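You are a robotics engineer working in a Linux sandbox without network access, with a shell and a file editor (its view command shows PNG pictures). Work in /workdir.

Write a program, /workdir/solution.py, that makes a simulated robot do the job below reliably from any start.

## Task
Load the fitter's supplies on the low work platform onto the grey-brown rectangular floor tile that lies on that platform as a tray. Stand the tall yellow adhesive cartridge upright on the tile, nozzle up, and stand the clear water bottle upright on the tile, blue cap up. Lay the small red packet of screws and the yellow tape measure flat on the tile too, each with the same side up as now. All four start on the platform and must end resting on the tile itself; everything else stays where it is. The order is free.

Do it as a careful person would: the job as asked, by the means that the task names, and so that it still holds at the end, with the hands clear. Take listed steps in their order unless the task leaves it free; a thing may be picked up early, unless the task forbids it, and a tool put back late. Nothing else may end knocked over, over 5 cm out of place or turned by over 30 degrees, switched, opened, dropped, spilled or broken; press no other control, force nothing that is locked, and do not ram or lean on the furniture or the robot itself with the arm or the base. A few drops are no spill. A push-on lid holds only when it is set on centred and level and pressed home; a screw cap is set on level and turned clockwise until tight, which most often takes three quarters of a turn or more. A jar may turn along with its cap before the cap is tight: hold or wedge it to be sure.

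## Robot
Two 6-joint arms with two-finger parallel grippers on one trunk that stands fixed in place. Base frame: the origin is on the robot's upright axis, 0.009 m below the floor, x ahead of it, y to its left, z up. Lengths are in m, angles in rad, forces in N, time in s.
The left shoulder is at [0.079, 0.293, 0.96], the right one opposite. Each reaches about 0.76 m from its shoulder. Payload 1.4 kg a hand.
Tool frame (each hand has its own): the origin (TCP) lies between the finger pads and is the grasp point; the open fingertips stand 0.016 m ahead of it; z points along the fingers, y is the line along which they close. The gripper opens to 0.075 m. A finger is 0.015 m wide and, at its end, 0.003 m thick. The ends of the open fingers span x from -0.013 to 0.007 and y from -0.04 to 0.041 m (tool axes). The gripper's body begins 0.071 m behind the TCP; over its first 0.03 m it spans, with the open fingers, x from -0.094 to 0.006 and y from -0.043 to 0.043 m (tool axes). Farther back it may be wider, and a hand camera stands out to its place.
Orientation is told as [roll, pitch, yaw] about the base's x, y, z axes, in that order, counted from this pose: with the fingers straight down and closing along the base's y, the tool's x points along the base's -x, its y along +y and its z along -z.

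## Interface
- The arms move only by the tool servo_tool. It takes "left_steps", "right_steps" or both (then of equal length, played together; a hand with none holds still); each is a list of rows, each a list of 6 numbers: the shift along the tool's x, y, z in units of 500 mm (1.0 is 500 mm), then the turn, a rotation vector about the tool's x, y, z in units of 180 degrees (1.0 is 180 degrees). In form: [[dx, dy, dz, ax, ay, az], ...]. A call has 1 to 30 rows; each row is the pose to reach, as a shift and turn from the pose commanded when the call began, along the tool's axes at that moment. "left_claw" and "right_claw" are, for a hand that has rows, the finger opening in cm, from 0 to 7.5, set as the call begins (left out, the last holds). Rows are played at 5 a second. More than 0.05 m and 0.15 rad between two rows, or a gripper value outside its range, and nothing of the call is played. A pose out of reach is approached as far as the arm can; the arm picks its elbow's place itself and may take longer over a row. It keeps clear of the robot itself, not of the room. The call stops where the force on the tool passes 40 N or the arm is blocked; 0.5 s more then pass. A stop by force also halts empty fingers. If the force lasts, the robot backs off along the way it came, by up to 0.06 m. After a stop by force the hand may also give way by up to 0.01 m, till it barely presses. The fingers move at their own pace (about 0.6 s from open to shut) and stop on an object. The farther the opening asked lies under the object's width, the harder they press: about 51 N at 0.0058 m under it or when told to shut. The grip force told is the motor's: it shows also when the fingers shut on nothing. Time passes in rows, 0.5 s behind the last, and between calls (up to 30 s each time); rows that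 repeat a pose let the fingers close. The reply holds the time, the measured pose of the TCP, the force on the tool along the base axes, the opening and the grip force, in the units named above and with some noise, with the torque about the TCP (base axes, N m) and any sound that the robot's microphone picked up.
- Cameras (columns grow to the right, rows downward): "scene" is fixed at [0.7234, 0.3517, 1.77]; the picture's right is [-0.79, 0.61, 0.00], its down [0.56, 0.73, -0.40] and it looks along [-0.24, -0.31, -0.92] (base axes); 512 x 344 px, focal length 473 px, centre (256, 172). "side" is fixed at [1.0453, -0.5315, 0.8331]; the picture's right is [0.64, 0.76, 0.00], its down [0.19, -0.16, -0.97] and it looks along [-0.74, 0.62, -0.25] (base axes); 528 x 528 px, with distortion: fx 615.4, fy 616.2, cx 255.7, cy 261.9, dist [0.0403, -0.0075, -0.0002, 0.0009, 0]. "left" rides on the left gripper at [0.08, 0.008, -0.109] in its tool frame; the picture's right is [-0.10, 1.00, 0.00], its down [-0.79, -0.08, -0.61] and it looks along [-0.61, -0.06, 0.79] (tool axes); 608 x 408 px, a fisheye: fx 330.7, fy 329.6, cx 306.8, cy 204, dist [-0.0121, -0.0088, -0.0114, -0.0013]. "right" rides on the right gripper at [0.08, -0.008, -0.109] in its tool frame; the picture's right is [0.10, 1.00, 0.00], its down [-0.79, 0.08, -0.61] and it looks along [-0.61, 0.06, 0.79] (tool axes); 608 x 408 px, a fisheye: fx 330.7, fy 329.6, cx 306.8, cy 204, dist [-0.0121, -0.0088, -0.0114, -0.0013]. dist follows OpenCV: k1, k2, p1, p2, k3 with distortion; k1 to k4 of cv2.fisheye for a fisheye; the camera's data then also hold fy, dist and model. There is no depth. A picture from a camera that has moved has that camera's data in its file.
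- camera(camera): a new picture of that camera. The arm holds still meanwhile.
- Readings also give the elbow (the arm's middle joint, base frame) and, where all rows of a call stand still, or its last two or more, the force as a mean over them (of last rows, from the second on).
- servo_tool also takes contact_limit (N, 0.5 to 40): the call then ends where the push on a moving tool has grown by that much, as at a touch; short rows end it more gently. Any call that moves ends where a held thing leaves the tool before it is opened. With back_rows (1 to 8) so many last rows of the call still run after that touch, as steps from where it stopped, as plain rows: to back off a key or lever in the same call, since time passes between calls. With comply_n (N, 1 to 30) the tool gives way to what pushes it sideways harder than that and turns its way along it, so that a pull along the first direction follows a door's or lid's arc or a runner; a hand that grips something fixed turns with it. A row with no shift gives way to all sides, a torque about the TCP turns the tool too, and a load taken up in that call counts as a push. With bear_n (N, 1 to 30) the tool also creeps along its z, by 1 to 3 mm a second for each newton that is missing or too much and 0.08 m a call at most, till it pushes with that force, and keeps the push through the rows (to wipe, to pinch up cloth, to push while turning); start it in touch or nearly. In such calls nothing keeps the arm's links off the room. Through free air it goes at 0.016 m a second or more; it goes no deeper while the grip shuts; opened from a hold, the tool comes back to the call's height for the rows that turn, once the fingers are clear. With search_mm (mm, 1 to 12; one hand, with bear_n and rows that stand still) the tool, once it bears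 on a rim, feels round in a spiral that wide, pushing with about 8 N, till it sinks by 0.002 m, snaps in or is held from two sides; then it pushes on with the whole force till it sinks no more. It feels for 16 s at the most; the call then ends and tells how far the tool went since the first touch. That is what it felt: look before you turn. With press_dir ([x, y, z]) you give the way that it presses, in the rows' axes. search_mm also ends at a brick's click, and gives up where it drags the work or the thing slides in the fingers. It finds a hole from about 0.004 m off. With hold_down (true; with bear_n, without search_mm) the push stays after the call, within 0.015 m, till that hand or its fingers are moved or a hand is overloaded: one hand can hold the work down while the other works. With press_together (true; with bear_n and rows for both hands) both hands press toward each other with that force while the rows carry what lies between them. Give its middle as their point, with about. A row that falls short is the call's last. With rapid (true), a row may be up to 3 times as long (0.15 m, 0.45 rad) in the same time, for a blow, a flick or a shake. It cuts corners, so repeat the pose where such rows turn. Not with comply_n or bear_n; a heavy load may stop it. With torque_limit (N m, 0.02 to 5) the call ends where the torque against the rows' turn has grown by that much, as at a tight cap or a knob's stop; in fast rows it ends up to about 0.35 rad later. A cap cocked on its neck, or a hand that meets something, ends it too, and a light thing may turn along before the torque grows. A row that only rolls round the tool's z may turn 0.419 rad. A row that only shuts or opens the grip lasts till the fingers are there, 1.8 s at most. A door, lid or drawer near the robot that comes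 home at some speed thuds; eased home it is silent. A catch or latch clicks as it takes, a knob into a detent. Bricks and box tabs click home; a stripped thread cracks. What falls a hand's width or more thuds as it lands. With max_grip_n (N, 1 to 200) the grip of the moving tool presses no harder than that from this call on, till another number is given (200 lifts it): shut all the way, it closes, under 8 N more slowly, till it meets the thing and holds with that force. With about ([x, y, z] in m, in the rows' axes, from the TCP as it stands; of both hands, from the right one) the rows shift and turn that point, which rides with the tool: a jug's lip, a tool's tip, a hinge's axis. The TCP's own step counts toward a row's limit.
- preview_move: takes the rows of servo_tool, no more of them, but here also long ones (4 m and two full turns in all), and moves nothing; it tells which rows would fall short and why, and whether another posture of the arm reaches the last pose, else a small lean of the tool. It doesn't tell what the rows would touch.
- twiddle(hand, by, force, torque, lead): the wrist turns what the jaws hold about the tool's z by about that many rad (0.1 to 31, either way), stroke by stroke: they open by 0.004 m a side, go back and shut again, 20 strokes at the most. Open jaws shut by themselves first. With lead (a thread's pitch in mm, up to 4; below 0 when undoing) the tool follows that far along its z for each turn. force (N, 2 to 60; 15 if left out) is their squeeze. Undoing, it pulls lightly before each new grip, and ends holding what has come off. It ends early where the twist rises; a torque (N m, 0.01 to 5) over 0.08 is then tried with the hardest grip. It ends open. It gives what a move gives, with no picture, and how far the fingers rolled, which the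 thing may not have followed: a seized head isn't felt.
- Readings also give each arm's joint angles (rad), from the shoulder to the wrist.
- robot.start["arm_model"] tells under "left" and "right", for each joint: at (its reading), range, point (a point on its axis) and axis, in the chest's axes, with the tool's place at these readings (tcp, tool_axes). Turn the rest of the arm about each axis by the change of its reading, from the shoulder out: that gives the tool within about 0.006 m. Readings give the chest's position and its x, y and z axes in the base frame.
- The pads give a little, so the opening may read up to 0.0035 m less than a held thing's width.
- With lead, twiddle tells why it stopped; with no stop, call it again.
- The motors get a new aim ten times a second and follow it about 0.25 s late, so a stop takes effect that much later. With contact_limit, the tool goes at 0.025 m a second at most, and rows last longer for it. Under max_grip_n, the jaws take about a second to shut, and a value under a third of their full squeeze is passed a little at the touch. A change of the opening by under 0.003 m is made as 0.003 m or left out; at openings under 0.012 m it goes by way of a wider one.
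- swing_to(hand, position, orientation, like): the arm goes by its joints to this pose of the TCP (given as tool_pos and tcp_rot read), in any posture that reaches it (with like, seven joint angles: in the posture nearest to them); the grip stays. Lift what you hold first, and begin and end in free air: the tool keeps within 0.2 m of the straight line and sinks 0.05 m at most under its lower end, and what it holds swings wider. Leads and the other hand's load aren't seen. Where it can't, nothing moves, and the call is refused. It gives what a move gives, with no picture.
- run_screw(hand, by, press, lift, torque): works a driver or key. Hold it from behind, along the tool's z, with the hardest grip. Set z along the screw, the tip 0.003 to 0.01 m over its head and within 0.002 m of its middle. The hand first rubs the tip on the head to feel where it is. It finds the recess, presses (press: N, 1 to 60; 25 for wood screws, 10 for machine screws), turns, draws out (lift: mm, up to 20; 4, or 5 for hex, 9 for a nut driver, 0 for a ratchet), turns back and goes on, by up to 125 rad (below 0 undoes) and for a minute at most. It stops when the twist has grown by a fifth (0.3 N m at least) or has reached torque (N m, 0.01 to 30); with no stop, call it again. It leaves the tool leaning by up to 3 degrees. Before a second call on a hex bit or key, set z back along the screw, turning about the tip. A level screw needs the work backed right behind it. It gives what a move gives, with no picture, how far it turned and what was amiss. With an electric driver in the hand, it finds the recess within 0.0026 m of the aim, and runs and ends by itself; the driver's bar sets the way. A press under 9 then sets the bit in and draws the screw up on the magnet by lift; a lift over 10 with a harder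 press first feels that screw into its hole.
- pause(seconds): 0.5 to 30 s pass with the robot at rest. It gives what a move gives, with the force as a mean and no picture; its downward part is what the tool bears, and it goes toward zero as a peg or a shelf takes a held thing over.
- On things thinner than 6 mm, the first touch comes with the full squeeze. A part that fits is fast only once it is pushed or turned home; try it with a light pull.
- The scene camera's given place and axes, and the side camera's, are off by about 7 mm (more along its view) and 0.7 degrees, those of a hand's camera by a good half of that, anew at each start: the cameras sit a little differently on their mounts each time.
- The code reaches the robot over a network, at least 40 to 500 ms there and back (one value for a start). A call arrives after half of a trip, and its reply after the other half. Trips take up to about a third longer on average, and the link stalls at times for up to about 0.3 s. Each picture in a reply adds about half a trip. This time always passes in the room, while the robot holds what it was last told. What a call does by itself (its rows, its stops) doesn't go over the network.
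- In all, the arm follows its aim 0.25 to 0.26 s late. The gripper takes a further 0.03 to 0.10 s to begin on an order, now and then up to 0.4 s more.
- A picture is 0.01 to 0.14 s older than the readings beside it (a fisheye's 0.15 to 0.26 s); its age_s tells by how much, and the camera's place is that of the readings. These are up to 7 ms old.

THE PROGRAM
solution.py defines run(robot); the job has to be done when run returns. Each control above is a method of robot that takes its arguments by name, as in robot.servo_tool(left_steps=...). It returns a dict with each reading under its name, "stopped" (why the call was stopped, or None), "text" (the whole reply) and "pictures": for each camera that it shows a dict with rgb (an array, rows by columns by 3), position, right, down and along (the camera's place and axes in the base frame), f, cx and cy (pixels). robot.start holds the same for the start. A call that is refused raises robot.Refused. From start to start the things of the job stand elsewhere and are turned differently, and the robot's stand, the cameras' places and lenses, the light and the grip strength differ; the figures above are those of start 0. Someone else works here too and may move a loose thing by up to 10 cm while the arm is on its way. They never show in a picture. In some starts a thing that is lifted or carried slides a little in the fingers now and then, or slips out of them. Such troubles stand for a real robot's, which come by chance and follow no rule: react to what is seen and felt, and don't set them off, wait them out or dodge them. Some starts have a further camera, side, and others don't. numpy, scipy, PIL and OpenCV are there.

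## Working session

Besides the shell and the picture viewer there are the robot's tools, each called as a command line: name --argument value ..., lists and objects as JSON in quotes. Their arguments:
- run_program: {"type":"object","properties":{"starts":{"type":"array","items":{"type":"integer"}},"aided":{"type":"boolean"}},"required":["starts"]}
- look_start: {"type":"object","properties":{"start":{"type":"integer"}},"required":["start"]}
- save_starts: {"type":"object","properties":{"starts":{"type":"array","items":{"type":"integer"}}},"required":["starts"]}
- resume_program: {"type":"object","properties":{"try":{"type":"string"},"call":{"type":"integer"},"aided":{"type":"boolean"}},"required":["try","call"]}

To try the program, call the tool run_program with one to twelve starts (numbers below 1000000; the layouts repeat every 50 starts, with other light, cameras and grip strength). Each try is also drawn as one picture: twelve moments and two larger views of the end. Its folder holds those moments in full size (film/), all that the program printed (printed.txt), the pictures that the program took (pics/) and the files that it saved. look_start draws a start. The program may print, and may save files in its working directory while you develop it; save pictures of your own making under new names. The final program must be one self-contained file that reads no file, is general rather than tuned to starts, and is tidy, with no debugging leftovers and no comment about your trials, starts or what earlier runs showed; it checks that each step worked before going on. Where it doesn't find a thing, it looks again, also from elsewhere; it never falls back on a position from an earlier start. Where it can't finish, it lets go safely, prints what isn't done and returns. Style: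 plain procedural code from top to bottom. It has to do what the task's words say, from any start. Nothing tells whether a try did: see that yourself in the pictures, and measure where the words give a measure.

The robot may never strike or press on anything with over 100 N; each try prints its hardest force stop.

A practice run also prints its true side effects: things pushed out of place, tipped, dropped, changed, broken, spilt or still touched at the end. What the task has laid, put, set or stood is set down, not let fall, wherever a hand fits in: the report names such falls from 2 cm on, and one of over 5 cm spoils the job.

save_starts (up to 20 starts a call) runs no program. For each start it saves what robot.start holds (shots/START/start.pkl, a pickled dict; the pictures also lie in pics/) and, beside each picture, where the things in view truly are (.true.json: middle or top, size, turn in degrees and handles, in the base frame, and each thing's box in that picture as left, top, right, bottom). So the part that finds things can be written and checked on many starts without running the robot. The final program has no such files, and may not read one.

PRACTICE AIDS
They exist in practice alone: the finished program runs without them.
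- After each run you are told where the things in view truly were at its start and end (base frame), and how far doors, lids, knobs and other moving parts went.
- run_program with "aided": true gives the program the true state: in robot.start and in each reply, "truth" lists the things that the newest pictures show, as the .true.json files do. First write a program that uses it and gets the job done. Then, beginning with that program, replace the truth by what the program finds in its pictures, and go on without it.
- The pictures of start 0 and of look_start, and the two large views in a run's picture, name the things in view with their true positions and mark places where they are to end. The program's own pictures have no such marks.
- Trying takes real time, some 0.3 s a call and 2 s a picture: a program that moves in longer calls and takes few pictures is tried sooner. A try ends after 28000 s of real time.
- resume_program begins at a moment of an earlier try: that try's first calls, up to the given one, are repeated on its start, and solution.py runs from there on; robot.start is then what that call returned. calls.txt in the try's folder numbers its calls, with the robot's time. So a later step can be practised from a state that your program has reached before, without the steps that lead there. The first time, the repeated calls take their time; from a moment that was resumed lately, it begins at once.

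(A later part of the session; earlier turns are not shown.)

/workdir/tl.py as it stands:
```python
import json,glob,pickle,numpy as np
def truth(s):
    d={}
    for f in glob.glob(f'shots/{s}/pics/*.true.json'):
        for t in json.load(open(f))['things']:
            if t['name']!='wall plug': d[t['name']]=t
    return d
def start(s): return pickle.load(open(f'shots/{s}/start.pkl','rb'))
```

View /workdir/v/scene.png

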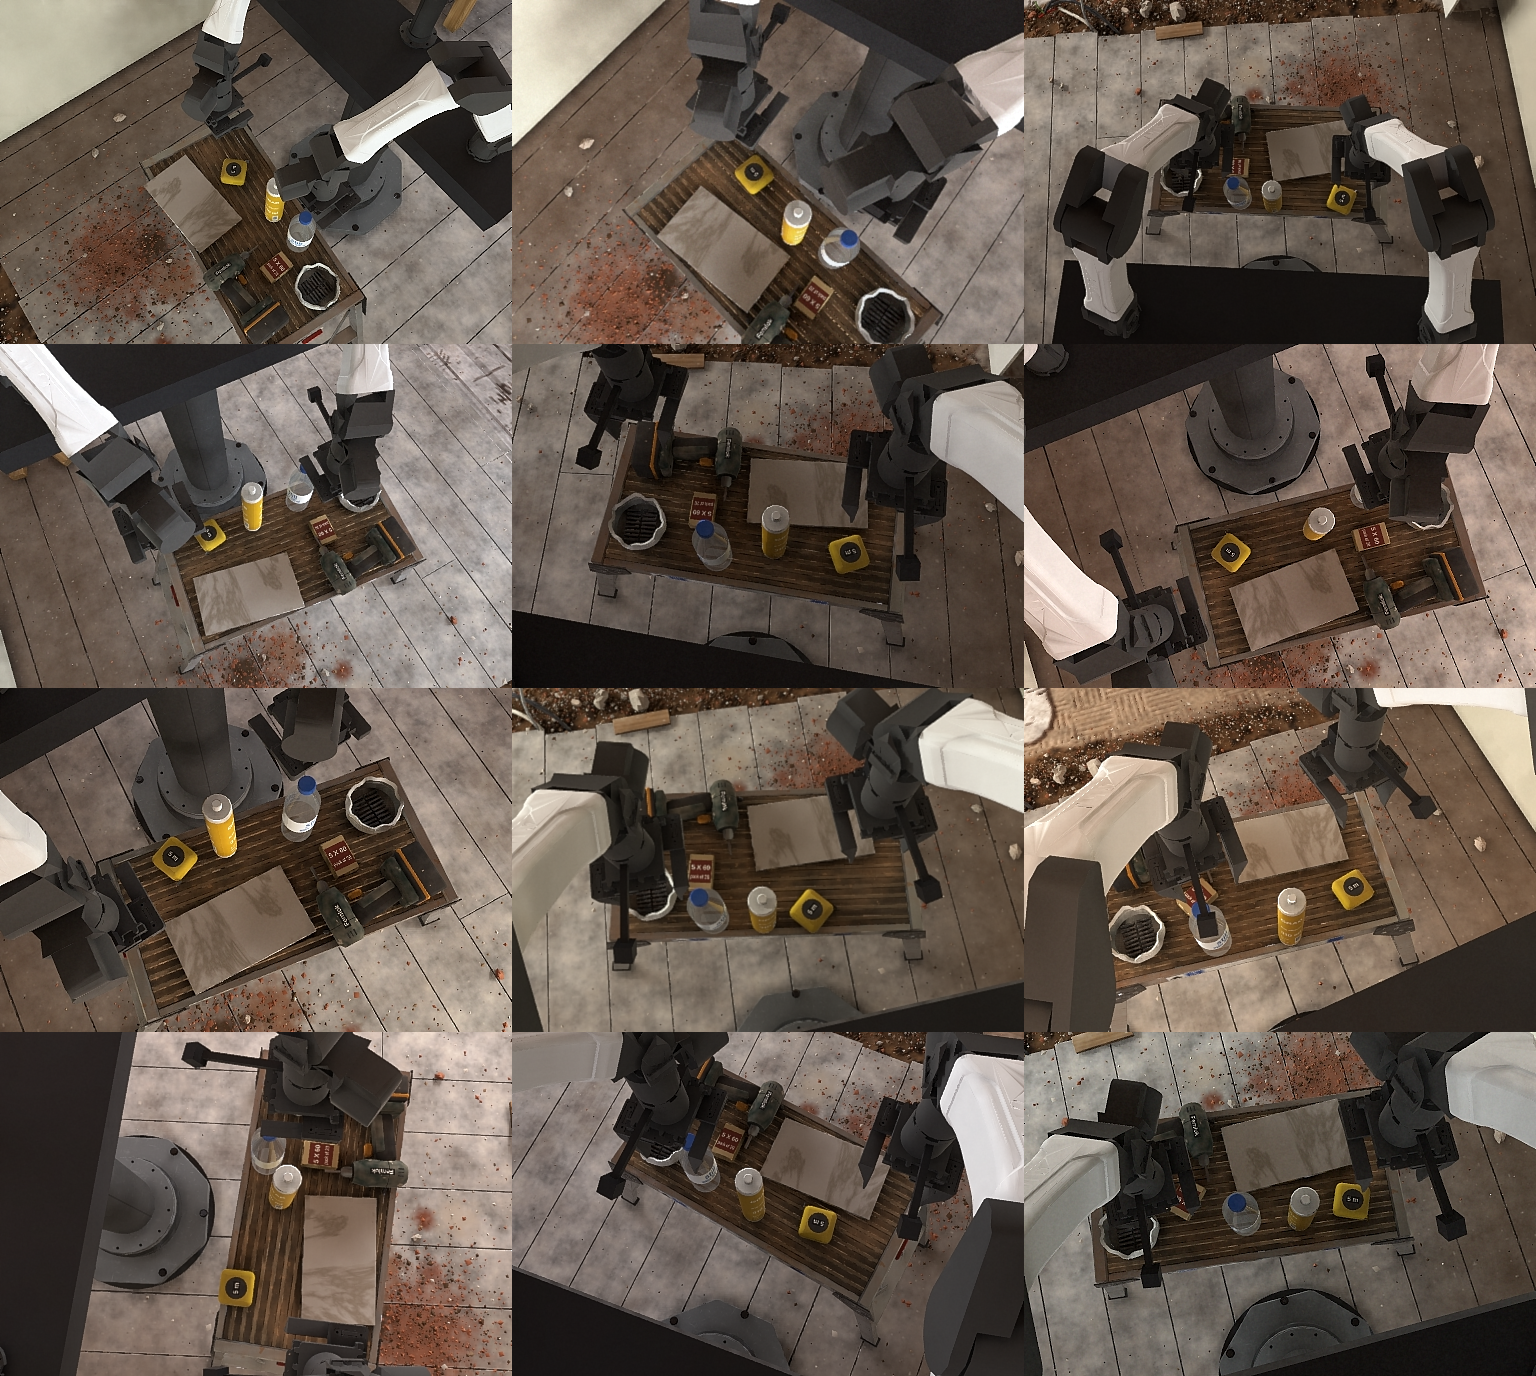

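View /workdir/v/side.png

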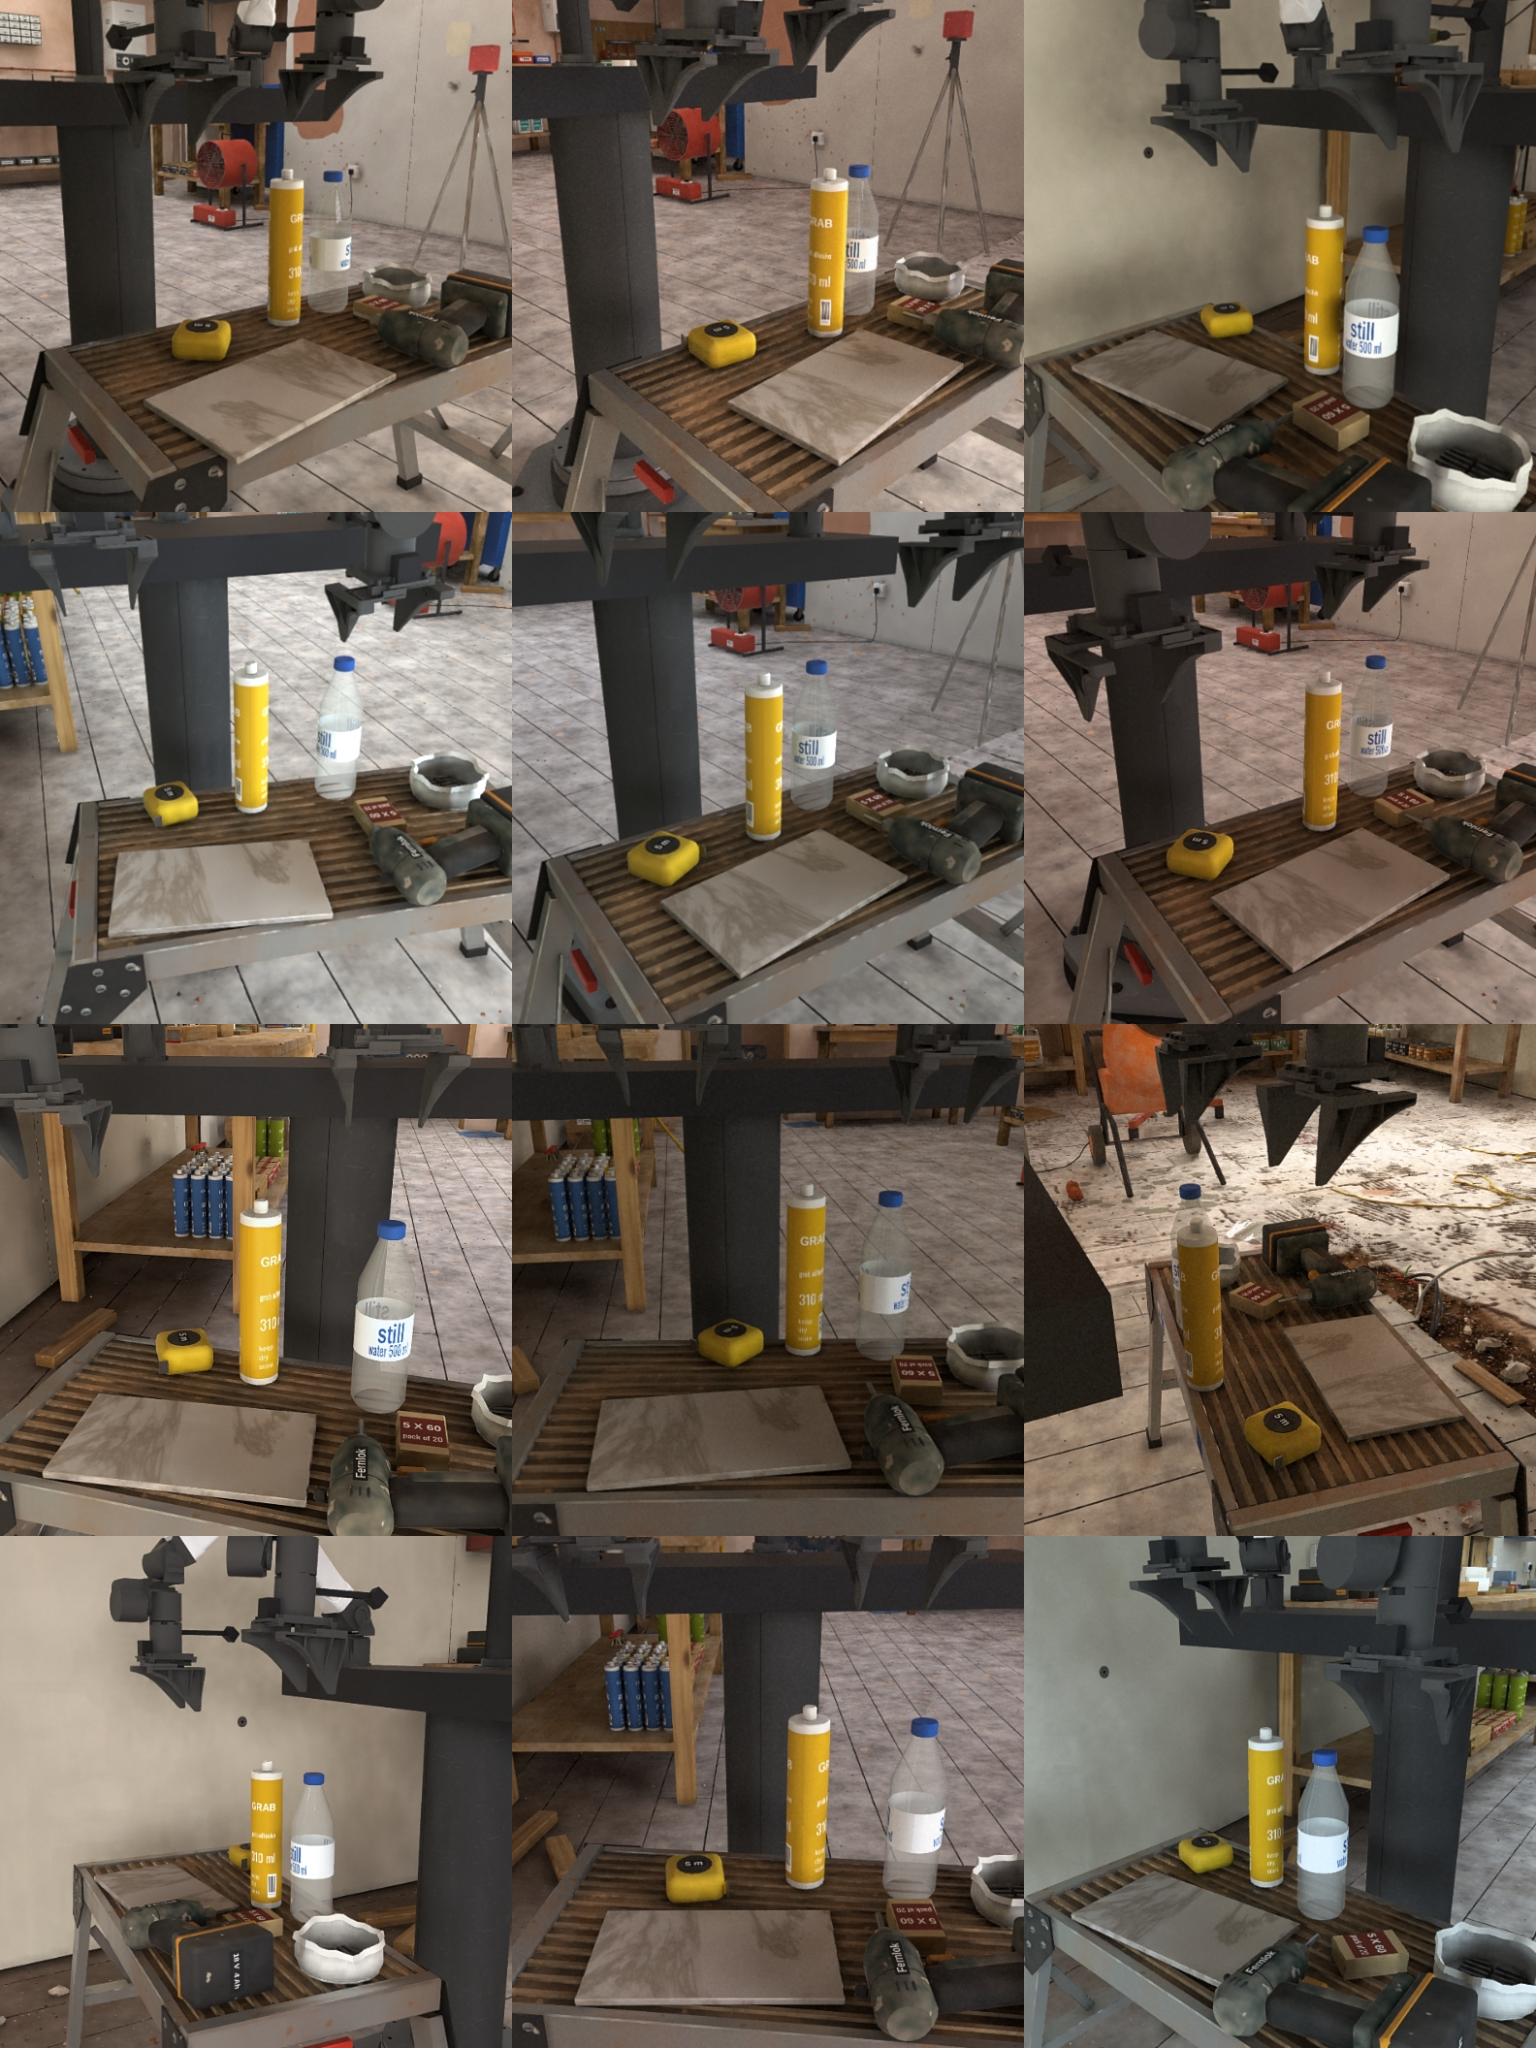

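View /workdir/v/left.png

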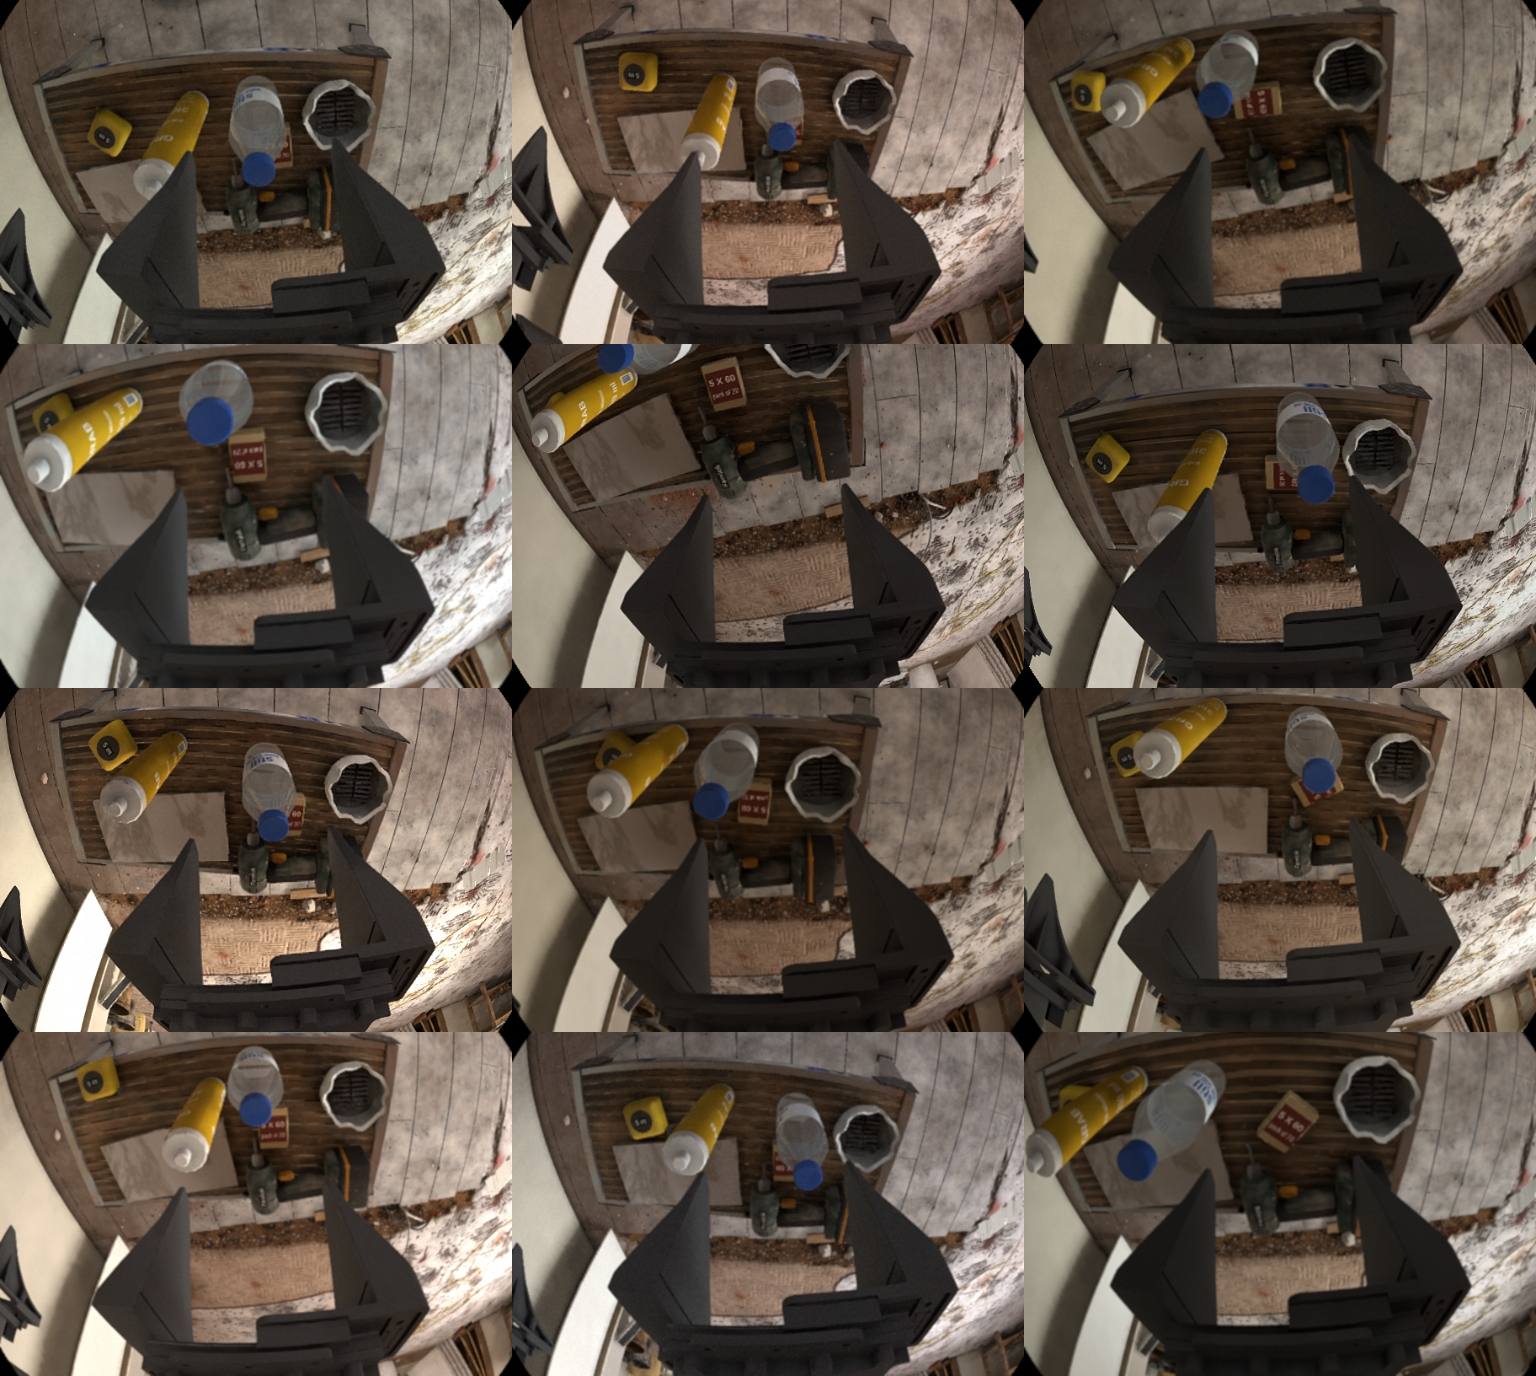

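View /workdir/v/right.png

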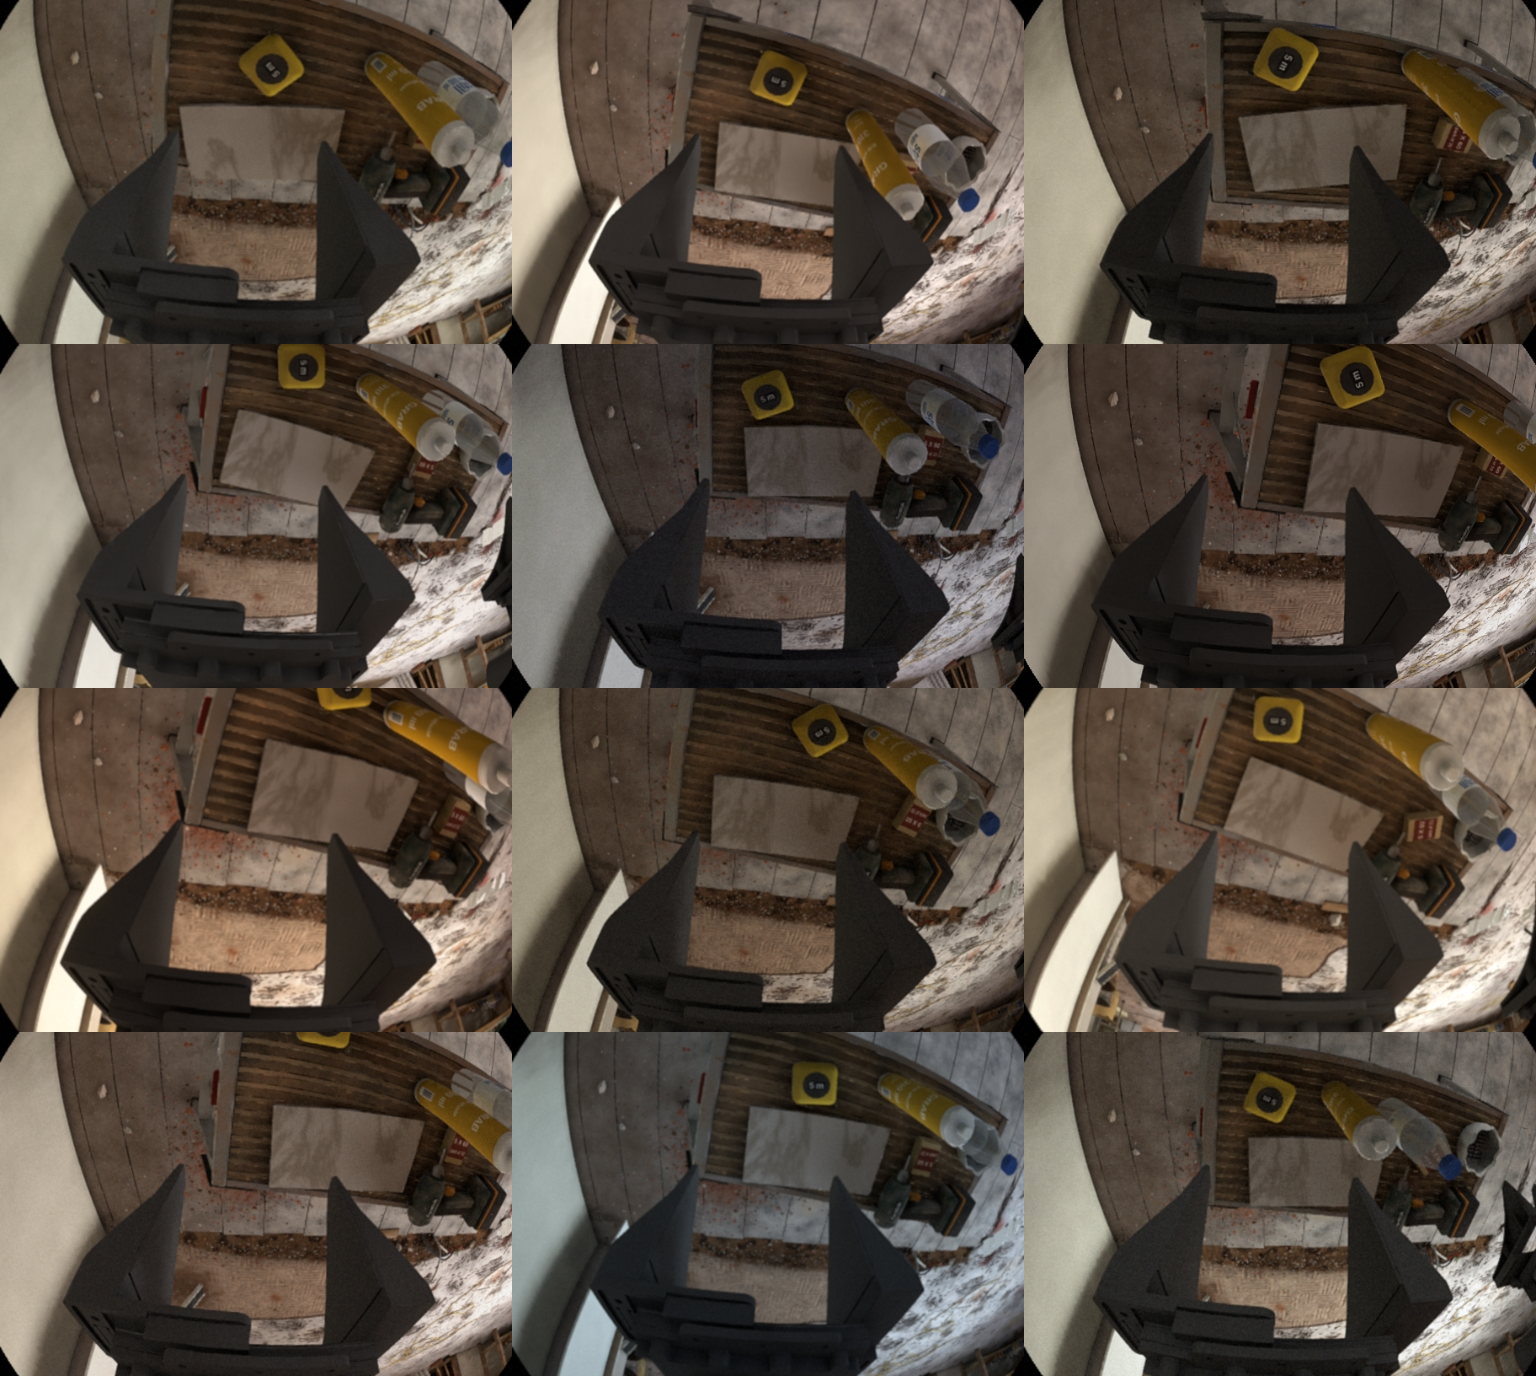

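```bash
cd /workdir; cat > kin0.py <<'E'
from tl import *
from scipy.spatial.transform import Rotation as Rot
np.set_printoptions(precision=4,suppress=True,linewidth=160)
def fk(m,q):
    R=np.eye(3);p=np.zeros(3);pts=[];axs=[]
    for i in range(7):
        a=np.array(m['axis'][i]);c=np.array(m['point'][i])
        pts.append(R@c+p);axs.append(R@a)
        if not a.any(): continue
        Ri=Rot.from_rotvec(a/np.linalg.norm(a)*(q[i]-m['at'][i])).as_matrix()
        p=p+R@(c-Ri@c);R=R@Ri
    return R@np.array(m['tcp'])+p,R@np.array(m['tool_axes']).T,np.array(pts),np.array(axs)
if __name__=='__main__':
  for s in (0,5):
    st=start(s)
    for h in ('left','right'):
        m=st['arm_model'][h]
        r=fk(m,[0,0,0,np.pi/2,0,np.pi/2,0])
        print(s,h,r[0]);print(r[1]);print(np.hstack(r[2:]))
E
python3 kin0.py
cat > solution.py <<'E'
import numpy as np, pickle, time
from scipy.spatial.transform import Rotation as Rot
DOWN=np.diag([-1.,1,-1])
LOG=[]
def pose(r,h):
    return np.array(r[h+'_tool_pos']),Rot.from_euler('xyz',r[h+'_tcp_rot']).as_matrix()@DOWN
def ori(yaw,tilt,roll=0):
    return Rot.from_euler('ZXY',[yaw,roll,-tilt],degrees=True).as_matrix()@DOWN
def run(robot):
    np.set_printoptions(precision=4,suppress=True,linewidth=160)
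    r=robot.start; LOG.append(('start',{},r))
    cmd={h:pose(r,h) for h in ('left','right')}
    def call(n,**k):
        r=getattr(robot,n)(**k); LOG.append((n,k,r)); return r
    def go(h,p,R,**k):
        p=np.array(p,float)
        p0,R0=cmd[h]
        d=R0.T@(p-p0); w=Rot.from_matrix(R0.T@R).as_rotvec()
        n=int(max(np.linalg.norm(d)/0.03,np.linalg.norm(w)/0.12))+1
        rows=[list(np.r_[d*f/0.5,w*f/np.pi]) for f in np.arange(1,n+1)/n]
        r=call('servo_tool',**{h+'_steps':rows+rows[-1:]},**k)
        cmd[h]=(p,R)
        pm,Rm=pose(r,h)
        print(h,r['t'],p,'err',pm-p,np.degrees(Rot.from_matrix(Rm@R.T).as_rotvec()).round(2),r[h+'_force'],r['stopped'],list(r['pictures']))
        return r
    r=go('left',[0.30,0.35,0.85],ori(0,0))
    print(r['text']); print(list(r))
    for p,yaw,tilt in [((0.42,-0.2,0.8),0,0),((0.42,-0.2,0.7),50,0),((0.42,-0.2,0.7),-40,0),((0.40,-0.15,0.8),20,-15),((0.45,-0.15,0.7),20,10),((0.5,-0.15,0.65),20,25),((0.55,-0.15,0.6),20,35),((0.55,-0.15,0.7),50,45),((0.42,-0.12,0.62),20,30),((0.42,-0.2,0.8),0,0),((0.35,-0.25,0.85),30,0)]:
        go('right',p,ori(yaw,tilt))
        r=call('camera',camera='right'); call('camera',camera='side')
    print(r['text']); print(list(r))
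    call('camera',camera='scene')
    for p,yaw,tilt in [((0.42,0.1,0.85),-30,0),((0.45,0.05,0.85),-40,10),((0.5,0.0,0.82),-40,25),((0.45,0.15,0.82),-70,0),((0.45,0.15,0.82),10,0),((0.42,0.1,0.85),-30,0)]:
        go('left',p,ori(yaw,tilt))
        r=call('camera',camera='left')
    print(call('preview_move',left_steps=[[-0.8,0,0,0,0,0]]))
    p=np.array((0.45,-0.15,0.65))
    go('right',p,ori(20,30))
    for ax in range(3):
        for s in (1,1,1,1,1,-1,-1,-1,-1,-1,-1,-1):
            p=p.copy();p[ax]+=0.002*s
            go('right',p,ori(20,30))
    pickle.dump(LOG,open('log.pkl','wb'))
E
```

```text
0 left [0.5653 0.3    0.28  ]
[[-0.0001 -0.0001  1.    ]
 [-0.0001  1.      0.0002]
 [-1.     -0.0001 -0.0001]]
[[ 0.06    0.3    -0.0409  0.      0.     -1.    ]
 [ 0.08    0.2999  0.     -0.0001  1.      0.    ]
 [ 0.08    0.2999  0.      0.      0.      0.    ]
 [ 0.08    0.3     0.264  -0.0001  1.     -0.    ]
 [ 0.325   0.2999  0.324  -0.0001  1.     -0.    ]
 [ 0.399   0.3001  0.3635  0.0001 -0.      1.    ]
 [ 0.4343  0.3     0.324  -1.     -0.0002  0.0001]]
0 right [ 0.5653 -0.3     0.28  ]
[[-0.0001 -0.0001  1.    ]
 [ 0.      1.      0.0001]
 [-1.     -0.     -0.0001]]
[[ 0.06   -0.3    -0.0409  0.      0.      1.    ]
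 [ 0.08   -0.2999  0.     -0.0001  1.      0.    ]
 [ 0.08   -0.2999  0.      0.      0.      0.    ]
 [ 0.08   -0.3     0.264  -0.0001  1.     -0.    ]
 [ 0.3251 -0.3     0.324  -0.0001  1.     -0.    ]
 [ 0.399  -0.3     0.3634 -0.     -0.     -1.    ]
 [ 0.4344 -0.3     0.3239  1.      0.0001 -0.0001]]
5 left [0.5653 0.2999 0.2799]
[[-0.      0.0002  1.    ]
 [ 0.0001  1.     -0.0001]
 [-1.      0.0001 -0.0001]]
[[ 0.06    0.3    -0.0409  0.      0.     -1.    ]
 [ 0.08    0.2999  0.      0.      1.      0.    ]
 [ 0.08    0.2999  0.      0.      0.      0.    ]
 [ 0.08    0.2999  0.264   0.      1.      0.    ]
 [ 0.325   0.2999  0.324   0.      1.      0.    ]
 [ 0.399   0.3     0.3635  0.     -0.      1.    ]
 [ 0.4343  0.3     0.324  -1.      0.0001  0.0001]]
5 right [ 0.5653 -0.3     0.28  ]
[[-0.0002 -0.0001  1.    ]
 [ 0.0001  1.      0.0001]
 [-1.      0.0001 -0.0002]]
[[ 0.06   -0.3    -0.0409  0.      0.      1.    ]
 [ 0.08   -0.2999  0.     -0.0001  1.      0.    ]
 [ 0.08   -0.2999  0.      0.      0.      0.    ]
 [ 0.08   -0.3     0.264  -0.0001  1.     -0.    ]
 [ 0.325  -0.3     0.324  -0.0001  1.     -0.    ]
 [ 0.3991 -0.3     0.3635 -0.0001 -0.     -1.    ]
 [ 0.4343 -0.3     0.324   1.      0.0001 -0.0002]]
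```

run_program --starts '[0]' --aided true

```text
start 0: the program ran to its end; ended at 105 s after 85 calls; force stops 0; side effects: none; picture: runs/002_start0/film.png
truly, at the start (base frame, m): grab adhesive cartridge middle [0.429, 0.064, 0.624], turned -69.0 degrees; old floor tile middle [0.59, -0.101, 0.513], turned 93.0 degrees; water bottle middle [0.425, 0.166, 0.619], turned 119.0 degrees; long screws packet middle [0.518, 0.188, 0.522], turned 91.0 degrees; tape measure middle [0.445, -0.1, 0.527], turned -136.0 degrees; tape hook middle [0.413, -0.09, 0.527], slid to -0.0 (shut 0.0, open 0.055); wall plug middle [0.434, 0.274, 0.514], turned -87.0 degrees; wall plug middle [0.443, 0.275, 0.514], turned -90.0 degrees; open bag of wall plugs middle [0.466, 0.292, 0.53], turned -2.0 degrees; wall plug middle [0.453, 0.275, 0.514], turned -93.0 degrees; wall plug middle [0.462, 0.275, 0.514], turned -90.0 degrees; wall plug middle [0.471, 0.275, 0.514], turned -87.0 degrees; wall plug middle [0.434, 0.308, 0.514], turned -92.0 degrees; wall plug middle [0.48, 0.275, 0.514], turned -87.0 degrees; wall plug middle [0.443, 0.309, 0.514], turned -92.0 degrees; wall plug middle [0.452, 0.309, 0.514], turned -88.0 degrees
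truly, at the end (base frame, m): grab adhesive cartridge middle [0.429, 0.064, 0.624], turned -69.0 degrees; old floor tile middle [0.59, -0.101, 0.513], turned 93.0 degrees; water bottle middle [0.425, 0.166, 0.619], turned 119.0 degrees; long screws packet middle [0.518, 0.188, 0.522], turned 91.0 degrees; tape measure middle [0.445, -0.1, 0.527], turned -136.0 degrees; tape hook middle [0.413, -0.09, 0.527], slid to -0.0 (shut 0.0, open 0.055); hop-up right leg lock middle [0.476, -0.287, 0.461], slid to -0.0 (shut 0.0, open 0.007); hop-up platform middle [0.511, 0.046, 0.448], turned -96.0 degrees; impact driver chuck middle [0.564, 0.115, 0.537], turned to -0.0 degrees (shut 0.0, open 360.0); impact driver direction switch middle [0.646, 0.08, 0.535], turned to 0.0 degrees (shut 0.0, open 50.0); impact driver trigger middle [0.611, 0.162, 0.54], slid to -0.0 (shut 0.0, open 0.007); open bag of wall plugs middle [0.466, 0.292, 0.53], turned -2.0 degrees; wall plug middle [0.434, 0.274, 0.514], turned -87.0 degrees; wall plug middle [0.443, 0.275, 0.514], turned -90.0 degrees; wall plug middle [0.453, 0.275, 0.514], turned -93.0 degrees; wall plug middle [0.462, 0.275, 0.514], turned -90.0 degrees
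truly, parts that move: tape hook slides from 0 (shut) to 55 (open) mm: -0 at the start, -0 to -0 on the way, -0 at the end; hop-up right leg lock slides from 0 (shut) to 7 (open) mm: -0 at the start, -0 to -0 on the way, -0 at the end; impact driver chuck turns from 0 (shut) to 360 (open) degrees: -0 at the start, -0 to -0 on the way, -0 at the end; impact driver direction switch turns from 0 (shut) to 50 (open) degrees: 0 at the start, 0 to 0 on the way, 0 at the end; impact driver trigger slides from 0 (shut) to 7 (open) mm: -0 at the start, -0 to -0 on the way, -0 at the end
46 -0.146  0.65 ] err [-0.004  -0.0023 -0.0026] [-0.03  0.82  0.02] [-0.4, -0.8, -0.3] None []
right 78.4 [ 0.446 -0.144  0.65 ] err [-0.0045 -0.0025 -0.0026] [-0.06  0.75  0.11] [-0.3, -1.5, -0.1] None []
right 79.6 [ 0.446 -0.142  0.65 ] err [-0.0036 -0.0017 -0.0018] [0.07 0.55 0.14] [-0.8, -1.5, -1.6] None []
right 81.0 [ 0.446 -0.14   0.65 ] err [-0.0021 -0.0023 -0.0011] [0.12 0.39 0.02] [-0.8, -0.7, 0.0] None []
right 82.2 [ 0.446 -0.142  0.65 ] err [-0.0019 -0.0009 -0.0011] [ 0.12  0.39 -0.09] [-0.3, -0.4, -0.4] None []
right 83.5 [ 0.446 -0.144  0.65 ] err [-0.0017  0.0002 -0.001 ] [ 0.12  0.39 -0.09] [1.4, 1.1, 0.3] None []
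right 84.7 [ 0.446 -0.146  0.65 ] err [-0.0009  0.0009 -0.0011] [ 0.03  0.35 -0.15] [1.0, 1.1, 0.3] None []
right 86.0 [ 0.446 -0.148  0.65 ] err [-0.0013  0.0003 -0.0016] [-0.05  0.44 -0.12] [1.0, 2.0, -1.1] None []
right 87.3 [ 0.446 -0.15   0.65 ] err [-0.0003  0.0005 -0.0016] [-0.22  0.32 -0.29] [1.5, 1.4, -1.0] None []
right 88.5 [ 0.446 -0.152  0.65 ] err [-0.0012  0.0006 -0.0021] [-0.26  0.43 -0.29] [1.4, 0.4, -1.9] None []
right 89.8 [ 0.446 -0.154  0.65 ] err [-0.0024  0.0003 -0.0029] [-0.35  0.52 -0.26] [1.6, 0.2, -1.6] None []
right 91.0 [ 0.446 -0.154  0.652] err [-0.0024  0.0003 -0.0049] [-0.35  0.52 -0.26] [1.7, 1.4, -2.5] None []
right 92.3 [ 0.446 -0.154  0.654] err [-0.0007  0.     -0.0044] [-0.25  0.25 -0.32] [2.0, 1.5, -2.6] None []
right 93.5 [ 0.446 -0.154  0.656] err [-0.0009 -0.0001 -0.004 ] [-0.21  0.14 -0.32] [0.5, 2.3, -3.2] None []
right 94.8 [ 0.446 -0.154  0.658] err [-0.0018 -0.0005 -0.0047] [-0.32  0.29 -0.35] [1.2, 1.4, -3.1] None []
right 96.0 [ 0.446 -0.154  0.66 ] err [-0.0008  0.0001 -0.0039] [-0.26  0.13 -0.29] [1.6, 0.4, -2.9] None []
right 97.2 [ 0.446 -0.154  0.658] err [-0.0008  0.     -0.002 ] [-0.3   0.23 -0.29] [0.3, -0.5, -1.4] None []
right 98.5 [ 0.446 -0.154  0.656] err [-0.001   0.0004 -0.0001] [-0.3   0.23 -0.29] [0.4, 0.6, 0.4] None []
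right 99.7 [ 0.446 -0.154  0.654] err [-0.0006  0.0006  0.0021] [-0.22  0.02 -0.29] [-1.7, -1.1, 1.5] None []
right 101.0 [ 0.446 -0.154  0.652] err [-0.0008  0.0004  0.0023] [-0.26  0.13 -0.29] [-2.9, -0.9, 2.6] None []
right 102.2 [ 0.446 -0.154  0.65 ] err [-0.0014  0.0002  0.0019] [-0.26  0.13 -0.23] [-1.9, 0.0, 1.9] None []
right 103.5 [ 0.446 -0.154  0.648] err [-0.0015 -0.0001  0.0023] [-0.26  0.13 -0.29] [-1.3, -0.1, 2.3] None []
right 104.7 [ 0.446 -0.154  0.646] err [-0.0012  0.0002  0.0022] [-0.26  0.13 -0.29] [-2.5, -0.5, 2.7] None []
```

```bash
cd /workdir; ls runs/002_start0 runs/002_start0/pics | head -30 | tr '\n' ' '; head -70 runs/002_start0/printed.txt | cut -c1-400; head -5 runs/002_start0/calls.txt | cut -c1-200
```

```text
runs/002_start0: calls.txt film film.png log.pkl pics printed.txt solution.py  runs/002_start0/pics: 000_left.json 000_left.png 000_right.json 000_right.png 000_scene.json 000_scene.png 000_side.json 000_side.png 003_right.json 003_right.png 004_side.json 004_side.png 007_right.json 007_right.png 008_side.json 008_side.png 010_right.json 010_right.png 012_side.json 012_side.png left 2.4 [0.3  0.35 0.85] err [ 0.0017  0.0003 -0.0013] [0.52 0.12 0.11] [3.5, 0.4, -0.5] None []
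t: 2.4
left_tool_pos: [0.3017, 0.3503, 0.8487]
left_tcp_rot: [0.009, 0.002, 0.002]
left_force: [3.5, 0.4, -0.5]
left_wrist_torque: [0.04, 0.0, 0.04]
left_grip_width: 0.075
left_grasp_force: 0.0
left_joint angles: [-0.169, 0.204, 0.0, 2.145, 0.791, 1.58, -0.168]
left_elbow: [0.1319, 0.312, 1.219]
right_tool_pos: [0.4086, -0.129, 0.7926]
right_tcp_rot: [0.007, 0.003, 0.0]
right_force: [0.7, -0.5, 0.0]
right_wrist_torque: [-0.01, 0.0, -0.01]
right_grip_width: 0.075
right_grasp_force: 0.1
right_joint angles: [0.407, 0.773, 0.0, 1.517, 0.852, 1.562, 0.407]
right_elbow: [0.248, -0.219, 1.1489]
left joints allow a turn about the tool's z of: [1.92, -2.269]
chest position: [-0.0, 0.0, 0.9601]
chest axes: [[1.0, 0.0, 0.0], [0.0, 1.0, 0.0], [0.0, 0.0, 1.0]]
['stopped', 'text', 't', 'left_tool_pos', 'left_tcp_rot', 'left_force', 'left_wrist_torque', 'left_grip_width', 'left_grasp_force', 'left_joint angles', 'left_elbow', 'right_tool_pos', 'right_tcp_rot', 'right_force', 'right_wrist_torque', 'right_grip_width', 'right_grasp_force', 'right_joint angles', 'right_elbow', "left joints allow a turn about the tool's z of", 'chest position', 'chest axes', '
right 3.9 [ 0.42 -0.2   0.8 ] err [ 0.0003  0.0012 -0.0038] [ 0.12  0.69 -0.12] [4.9, 1.7, -1.1] None []
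right 7.7 [ 0.42 -0.2   0.7 ] err [ 0.0016 -0.001   0.0033] [ 0.29 -0.1  -0.61] [-2.1, -2.1, 3.5] None []
right 12.6 [ 0.42 -0.2   0.7 ] err [-0.0035  0.0008 -0.005 ] [-0.16  0.88  0.58] [3.3, 1.0, -3.0] None []
right 16.5 [ 0.4  -0.15  0.8 ] err [ 0.0013 -0.0014  0.0029] [ 0.24 -0.33 -0.43] [-5.0, -1.9, 0.3] None []
right 19.3 [ 0.45 -0.15  0.7 ] err [-0.0001  0.0018  0.0008] [ 0.34  0.22 -0.05] [-0.2, 0.6, 0.1] None []
right 22.1 [ 0.5  -0.15  0.65] err [0.001  0.0007 0.0068] [ 0.02 -0.22 -0.14] [0.2, -0.3, 1.9] None []
right 24.8 [ 0.55 -0.15  0.6 ] err [0.0001 0.0002 0.0046] [-0.33 -0.19 -0.27] [0.8, 1.3, 1.2] None []
right 27.9 [ 0.55 -0.15  0.7 ] err [-0.0009  0.0006 -0.0054] [-0.34  0.07 -0.26] [2.9, 0.4, -2.8] None []
right 31.2 [ 0.42 -0.12  0.62] err [0.0031 0.0028 0.0042] [ 0.26 -0.42  0.17] [-0.8, -1.3, 3.4] None []
right 34.6 [ 0.42 -0.2   0.8 ] err [-0.0041 -0.0004 -0.0048] [-0.52  0.8   0.4 ] [-0.9, 0.3, -2.0] None []
right 37.5 [ 0.35 -0.25  0.85] err [ 0.0013  0.0005 -0.0026] [-0.15 -0.09 -0.09] [2.8, 1.4, -0.2] None []
taken
['stopped', 'text', 'taken', 'truth', 'pictures']
left 42.1 [0.42 0.1  0.85] err [0.0004 0.0002 0.0038] [-0.53 -0.35  0.38] [-4.6, 2.0, 0.1] None []
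left 44.3 [0.45 0.05 0.85] err [0.0016 0.0025 0.0039] [ 0.26 -0.48  0.38] [2.5, -1.0, 1.4] None []
left 46.5 [0.5  0.   0.82] err [0.0018 0.0007 0.0061] [-0.12 -0.7   0.06] [0.1, 0.4, 1.1] None []
left 49.3 [0.45 0.15 0.82] err [-0.0009 -0.0009 -0.005 ] [-0.07  0.52  0.21] [5.4, -3.0, -0.8] None []
left 53.1 [0.45 0.15 0.82] err [-0.002  -0.0013 -0.0037] [ 0.05  0.71 -0.6 ] [4.1, -1.9, -0.6] None []
left 55.9 [0.42 0.1  0.85] err [-0.0029  0.0014 -0.008 ] [0.56 1.2  0.32] [0.4, 0.5, -2.1] None []
{'stopped': None, 'text': 'left hand would fall short: row 1 (row 1: joint 4 at its end (1 is at the shoulder); short by 0.336 m and 0.0 rad; no clear posture reaches the last pose from here)', 'left hand would fall short': 'row 1 (row 1: joint 4 at its end (1 is at the shoulder); short by 0.336 m and 0.0 rad; no clear posture reaches the last pose from here)', 'truth': [{'name': 'grab adhesive ca
right 59.5 [ 0.45 -0.15  0.65] err [-0.0009 -0.0005  0.0036] [0.25 0.19 0.05] [-2.1, -0.4, 3.1] None []
right 60.8 [ 0.452 -0.15   0.65 ] err [-0.0002  0.0002  0.0025] [ 0.31  0.03 -0.  ] [-2.2, -1.2, 2.0] None []
right 62.1 [ 0.454 -0.15   0.65 ] err [0.001  0.0011 0.0036] [ 0.47 -0.28  0.03] [-2.2, -0.9, 1.3] None []
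right 63.3 [ 0.456 -0.15   0.65 ] err [0.0017 0.0008 0.0034] [ 0.53 -0.44 -0.09] [-2.6, -1.3, 2.1] None []
right 64.6 [ 0.458 -0.15   0.65 ] err [0.0014 0.0018 0.0041] [ 0.53 -0.44 -0.09] [-2.6, -0.1, 2.3] None []
right 65.8 [ 0.46 -0.15  0.65] err [0.0013 0.0016 0.0043] [ 0.47 -0.58 -0.03] [-2.8, -1.0, 2.2] None []
right 67.1 [ 0.458 -0.15   0.65 ] err [0.0032 0.0018 0.0044] [ 0.47 -0.58 -0.03] [-0.9, -0.1, 1.8] None []
right 68.3 [ 0.456 -0.15   0.65 ] err [0.0018 0.0016 0.0032] [ 0.34 -0.21  0.03] [-0.1, -1.2, 0.7] None []
right 69.5 [ 0.454 -0.15   0.65 ] err [0.0005 0.     0.0016] [0.24 0.06 0.02] [-0.1, 0.4, -0.6] None []
right 70.8 [ 0.452 -0.15   0.65 ] err [0.0004 0.0002 0.001 ] [0.24 0.06 0.14] [1.6, 0.3, -0.7] None []
right 72.0 [ 0.45 -0.15  0.65] err [ 0.0004 -0.0006  0.0002] [0.16 0.28 0.14] [1.6, -0.6, 0.0] None []
right 73.3 [ 0.448 -0.15   0.65 ] err [-0.0012 -0.0012 -0.0014] [0.07 0.55 0.08] [1.2, 1.0, -1.1] None []
right 74.5 [ 0.446 -0.15   0.65 ] err [-0.0026 -0.0018 -0.0025] [-0.03  0.82  0.02] [0.2, -0.3, -0.1] None []
right 75.7 [ 0.446 -0.148  0.65 ] err [-0.0031 -0.0022 -0.0024] [-0.03  0.82  0.14] [0.8, -1.0, -1.2] None []
right 77.0 [ 0.446 -0.146  0.65 ] err [-0.004  -0.0023 -0.0026] [-0.03  0.82  0.02] [-0.4, -0.8, -0.3] None []
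right 78.4 [ 0.446 -0.144  0.65 ] err [-0.0045 -0.0025 -0.0026] [-0.06  0.75  0.11] [-0.3, -1.5, -0.1] None []
right 79.6 [ 0.446 -0.142  0.65 ] err [-0.0036 -0.0017 -0.0018] [0.07 0.55 0.14] [-0.8, -1.5, -1.6] None []
right 81.0 [ 0.446 -0.14   0.65 ] err [-0.0021 -0.0023 -0.0011] [0.12 0.39 0.02] [-0.8, -0.7, 0.0] None []
right 82.2 [ 0.446 -0.142  0.65 ] err [-0.0019 -0.0009 -0.0011] [ 0.12  0.39 -0.09] [-0.3, -0.4, -0.4] None []
right 83.5 [ 0.446 -0.144  0.65 ] err [-0.0017  0.0002 -0.001 ] [ 0.12  0.39 -0.09] [1.4, 1.1, 0.3] None []
right 84.7 [ 0.446 -0.146  0.65 ] err [-0.0009  0.0009 -0.0011] [ 0.03  0.35 -0.15] [1.0, 1.1, 0.3] None []
right 86.0 [ 0.446 -0.148  0.65 ] err [-0.0013  0.0003 -0.0016] [-0.05  0.44 -0.12] [1.0, 2.0, -1.1] None []
right 87.3 [ 0.446 -0.15   0.65 ] err [-0.0003  0.0005 -0.0016] [-0.22  0.32 -0.29] [1.5, 1.4, -1.0] None []
right 88.5 [ 0.446 -0.152  0.65 ] err [-0.0012  0.0006 -0.0021] [-0.26  0.43 -0.29] [1.4, 0.4, -1.9] None []
right 89.8 [ 0.446 -0.154  0.65 ] err [-0.0024  0.0003 -0.0029] [-0.35  0.52 -0.26] [1.6, 0.2, -1.6] None []
right 91.0 [ 0.446 -0.154  0.652] err [-0.0024  0.0003 -0.0049] [-0.35  0.52 -0.26] [1.7, 1.4, -2.5] None []
right 92.3 [ 0.446 -0.154  0.654] err [-0.0007  0.     -0.0044] [-0.25  0.25 -0.32] [2.0, 1.5, -2.6] None []
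right 93.5 [ 0.446 -0.154  0.656] err [-0.0009 -0.0001 -0.004 ] [-0.21  0.14 -0.32] [0.5, 2.3, -3.2] None []
1 2.4 s servo_tool
2 3.9 s servo_tool
3 4.3 s camera
4 4.8 s camera
5 7.7 s servo_tool
```

```bash
cd /workdir; python3 -c "
import pickle,cv2,numpy as np
L=pickle.load(open('runs/002_start0/log.pkl','rb'))
S=[r['pictures']['side']['rgb'] for n,k,r in L if n=='camera' and k['camera']=='side']
ims=[S[i] for i in (1,2,4,5,6,8)]
cv2.imwrite('v/a.png',np.vstack([np.hstack(ims[i:i+3]) for i in (0,3)])[:,:,::-1])
"
```

```text
(no output)
```

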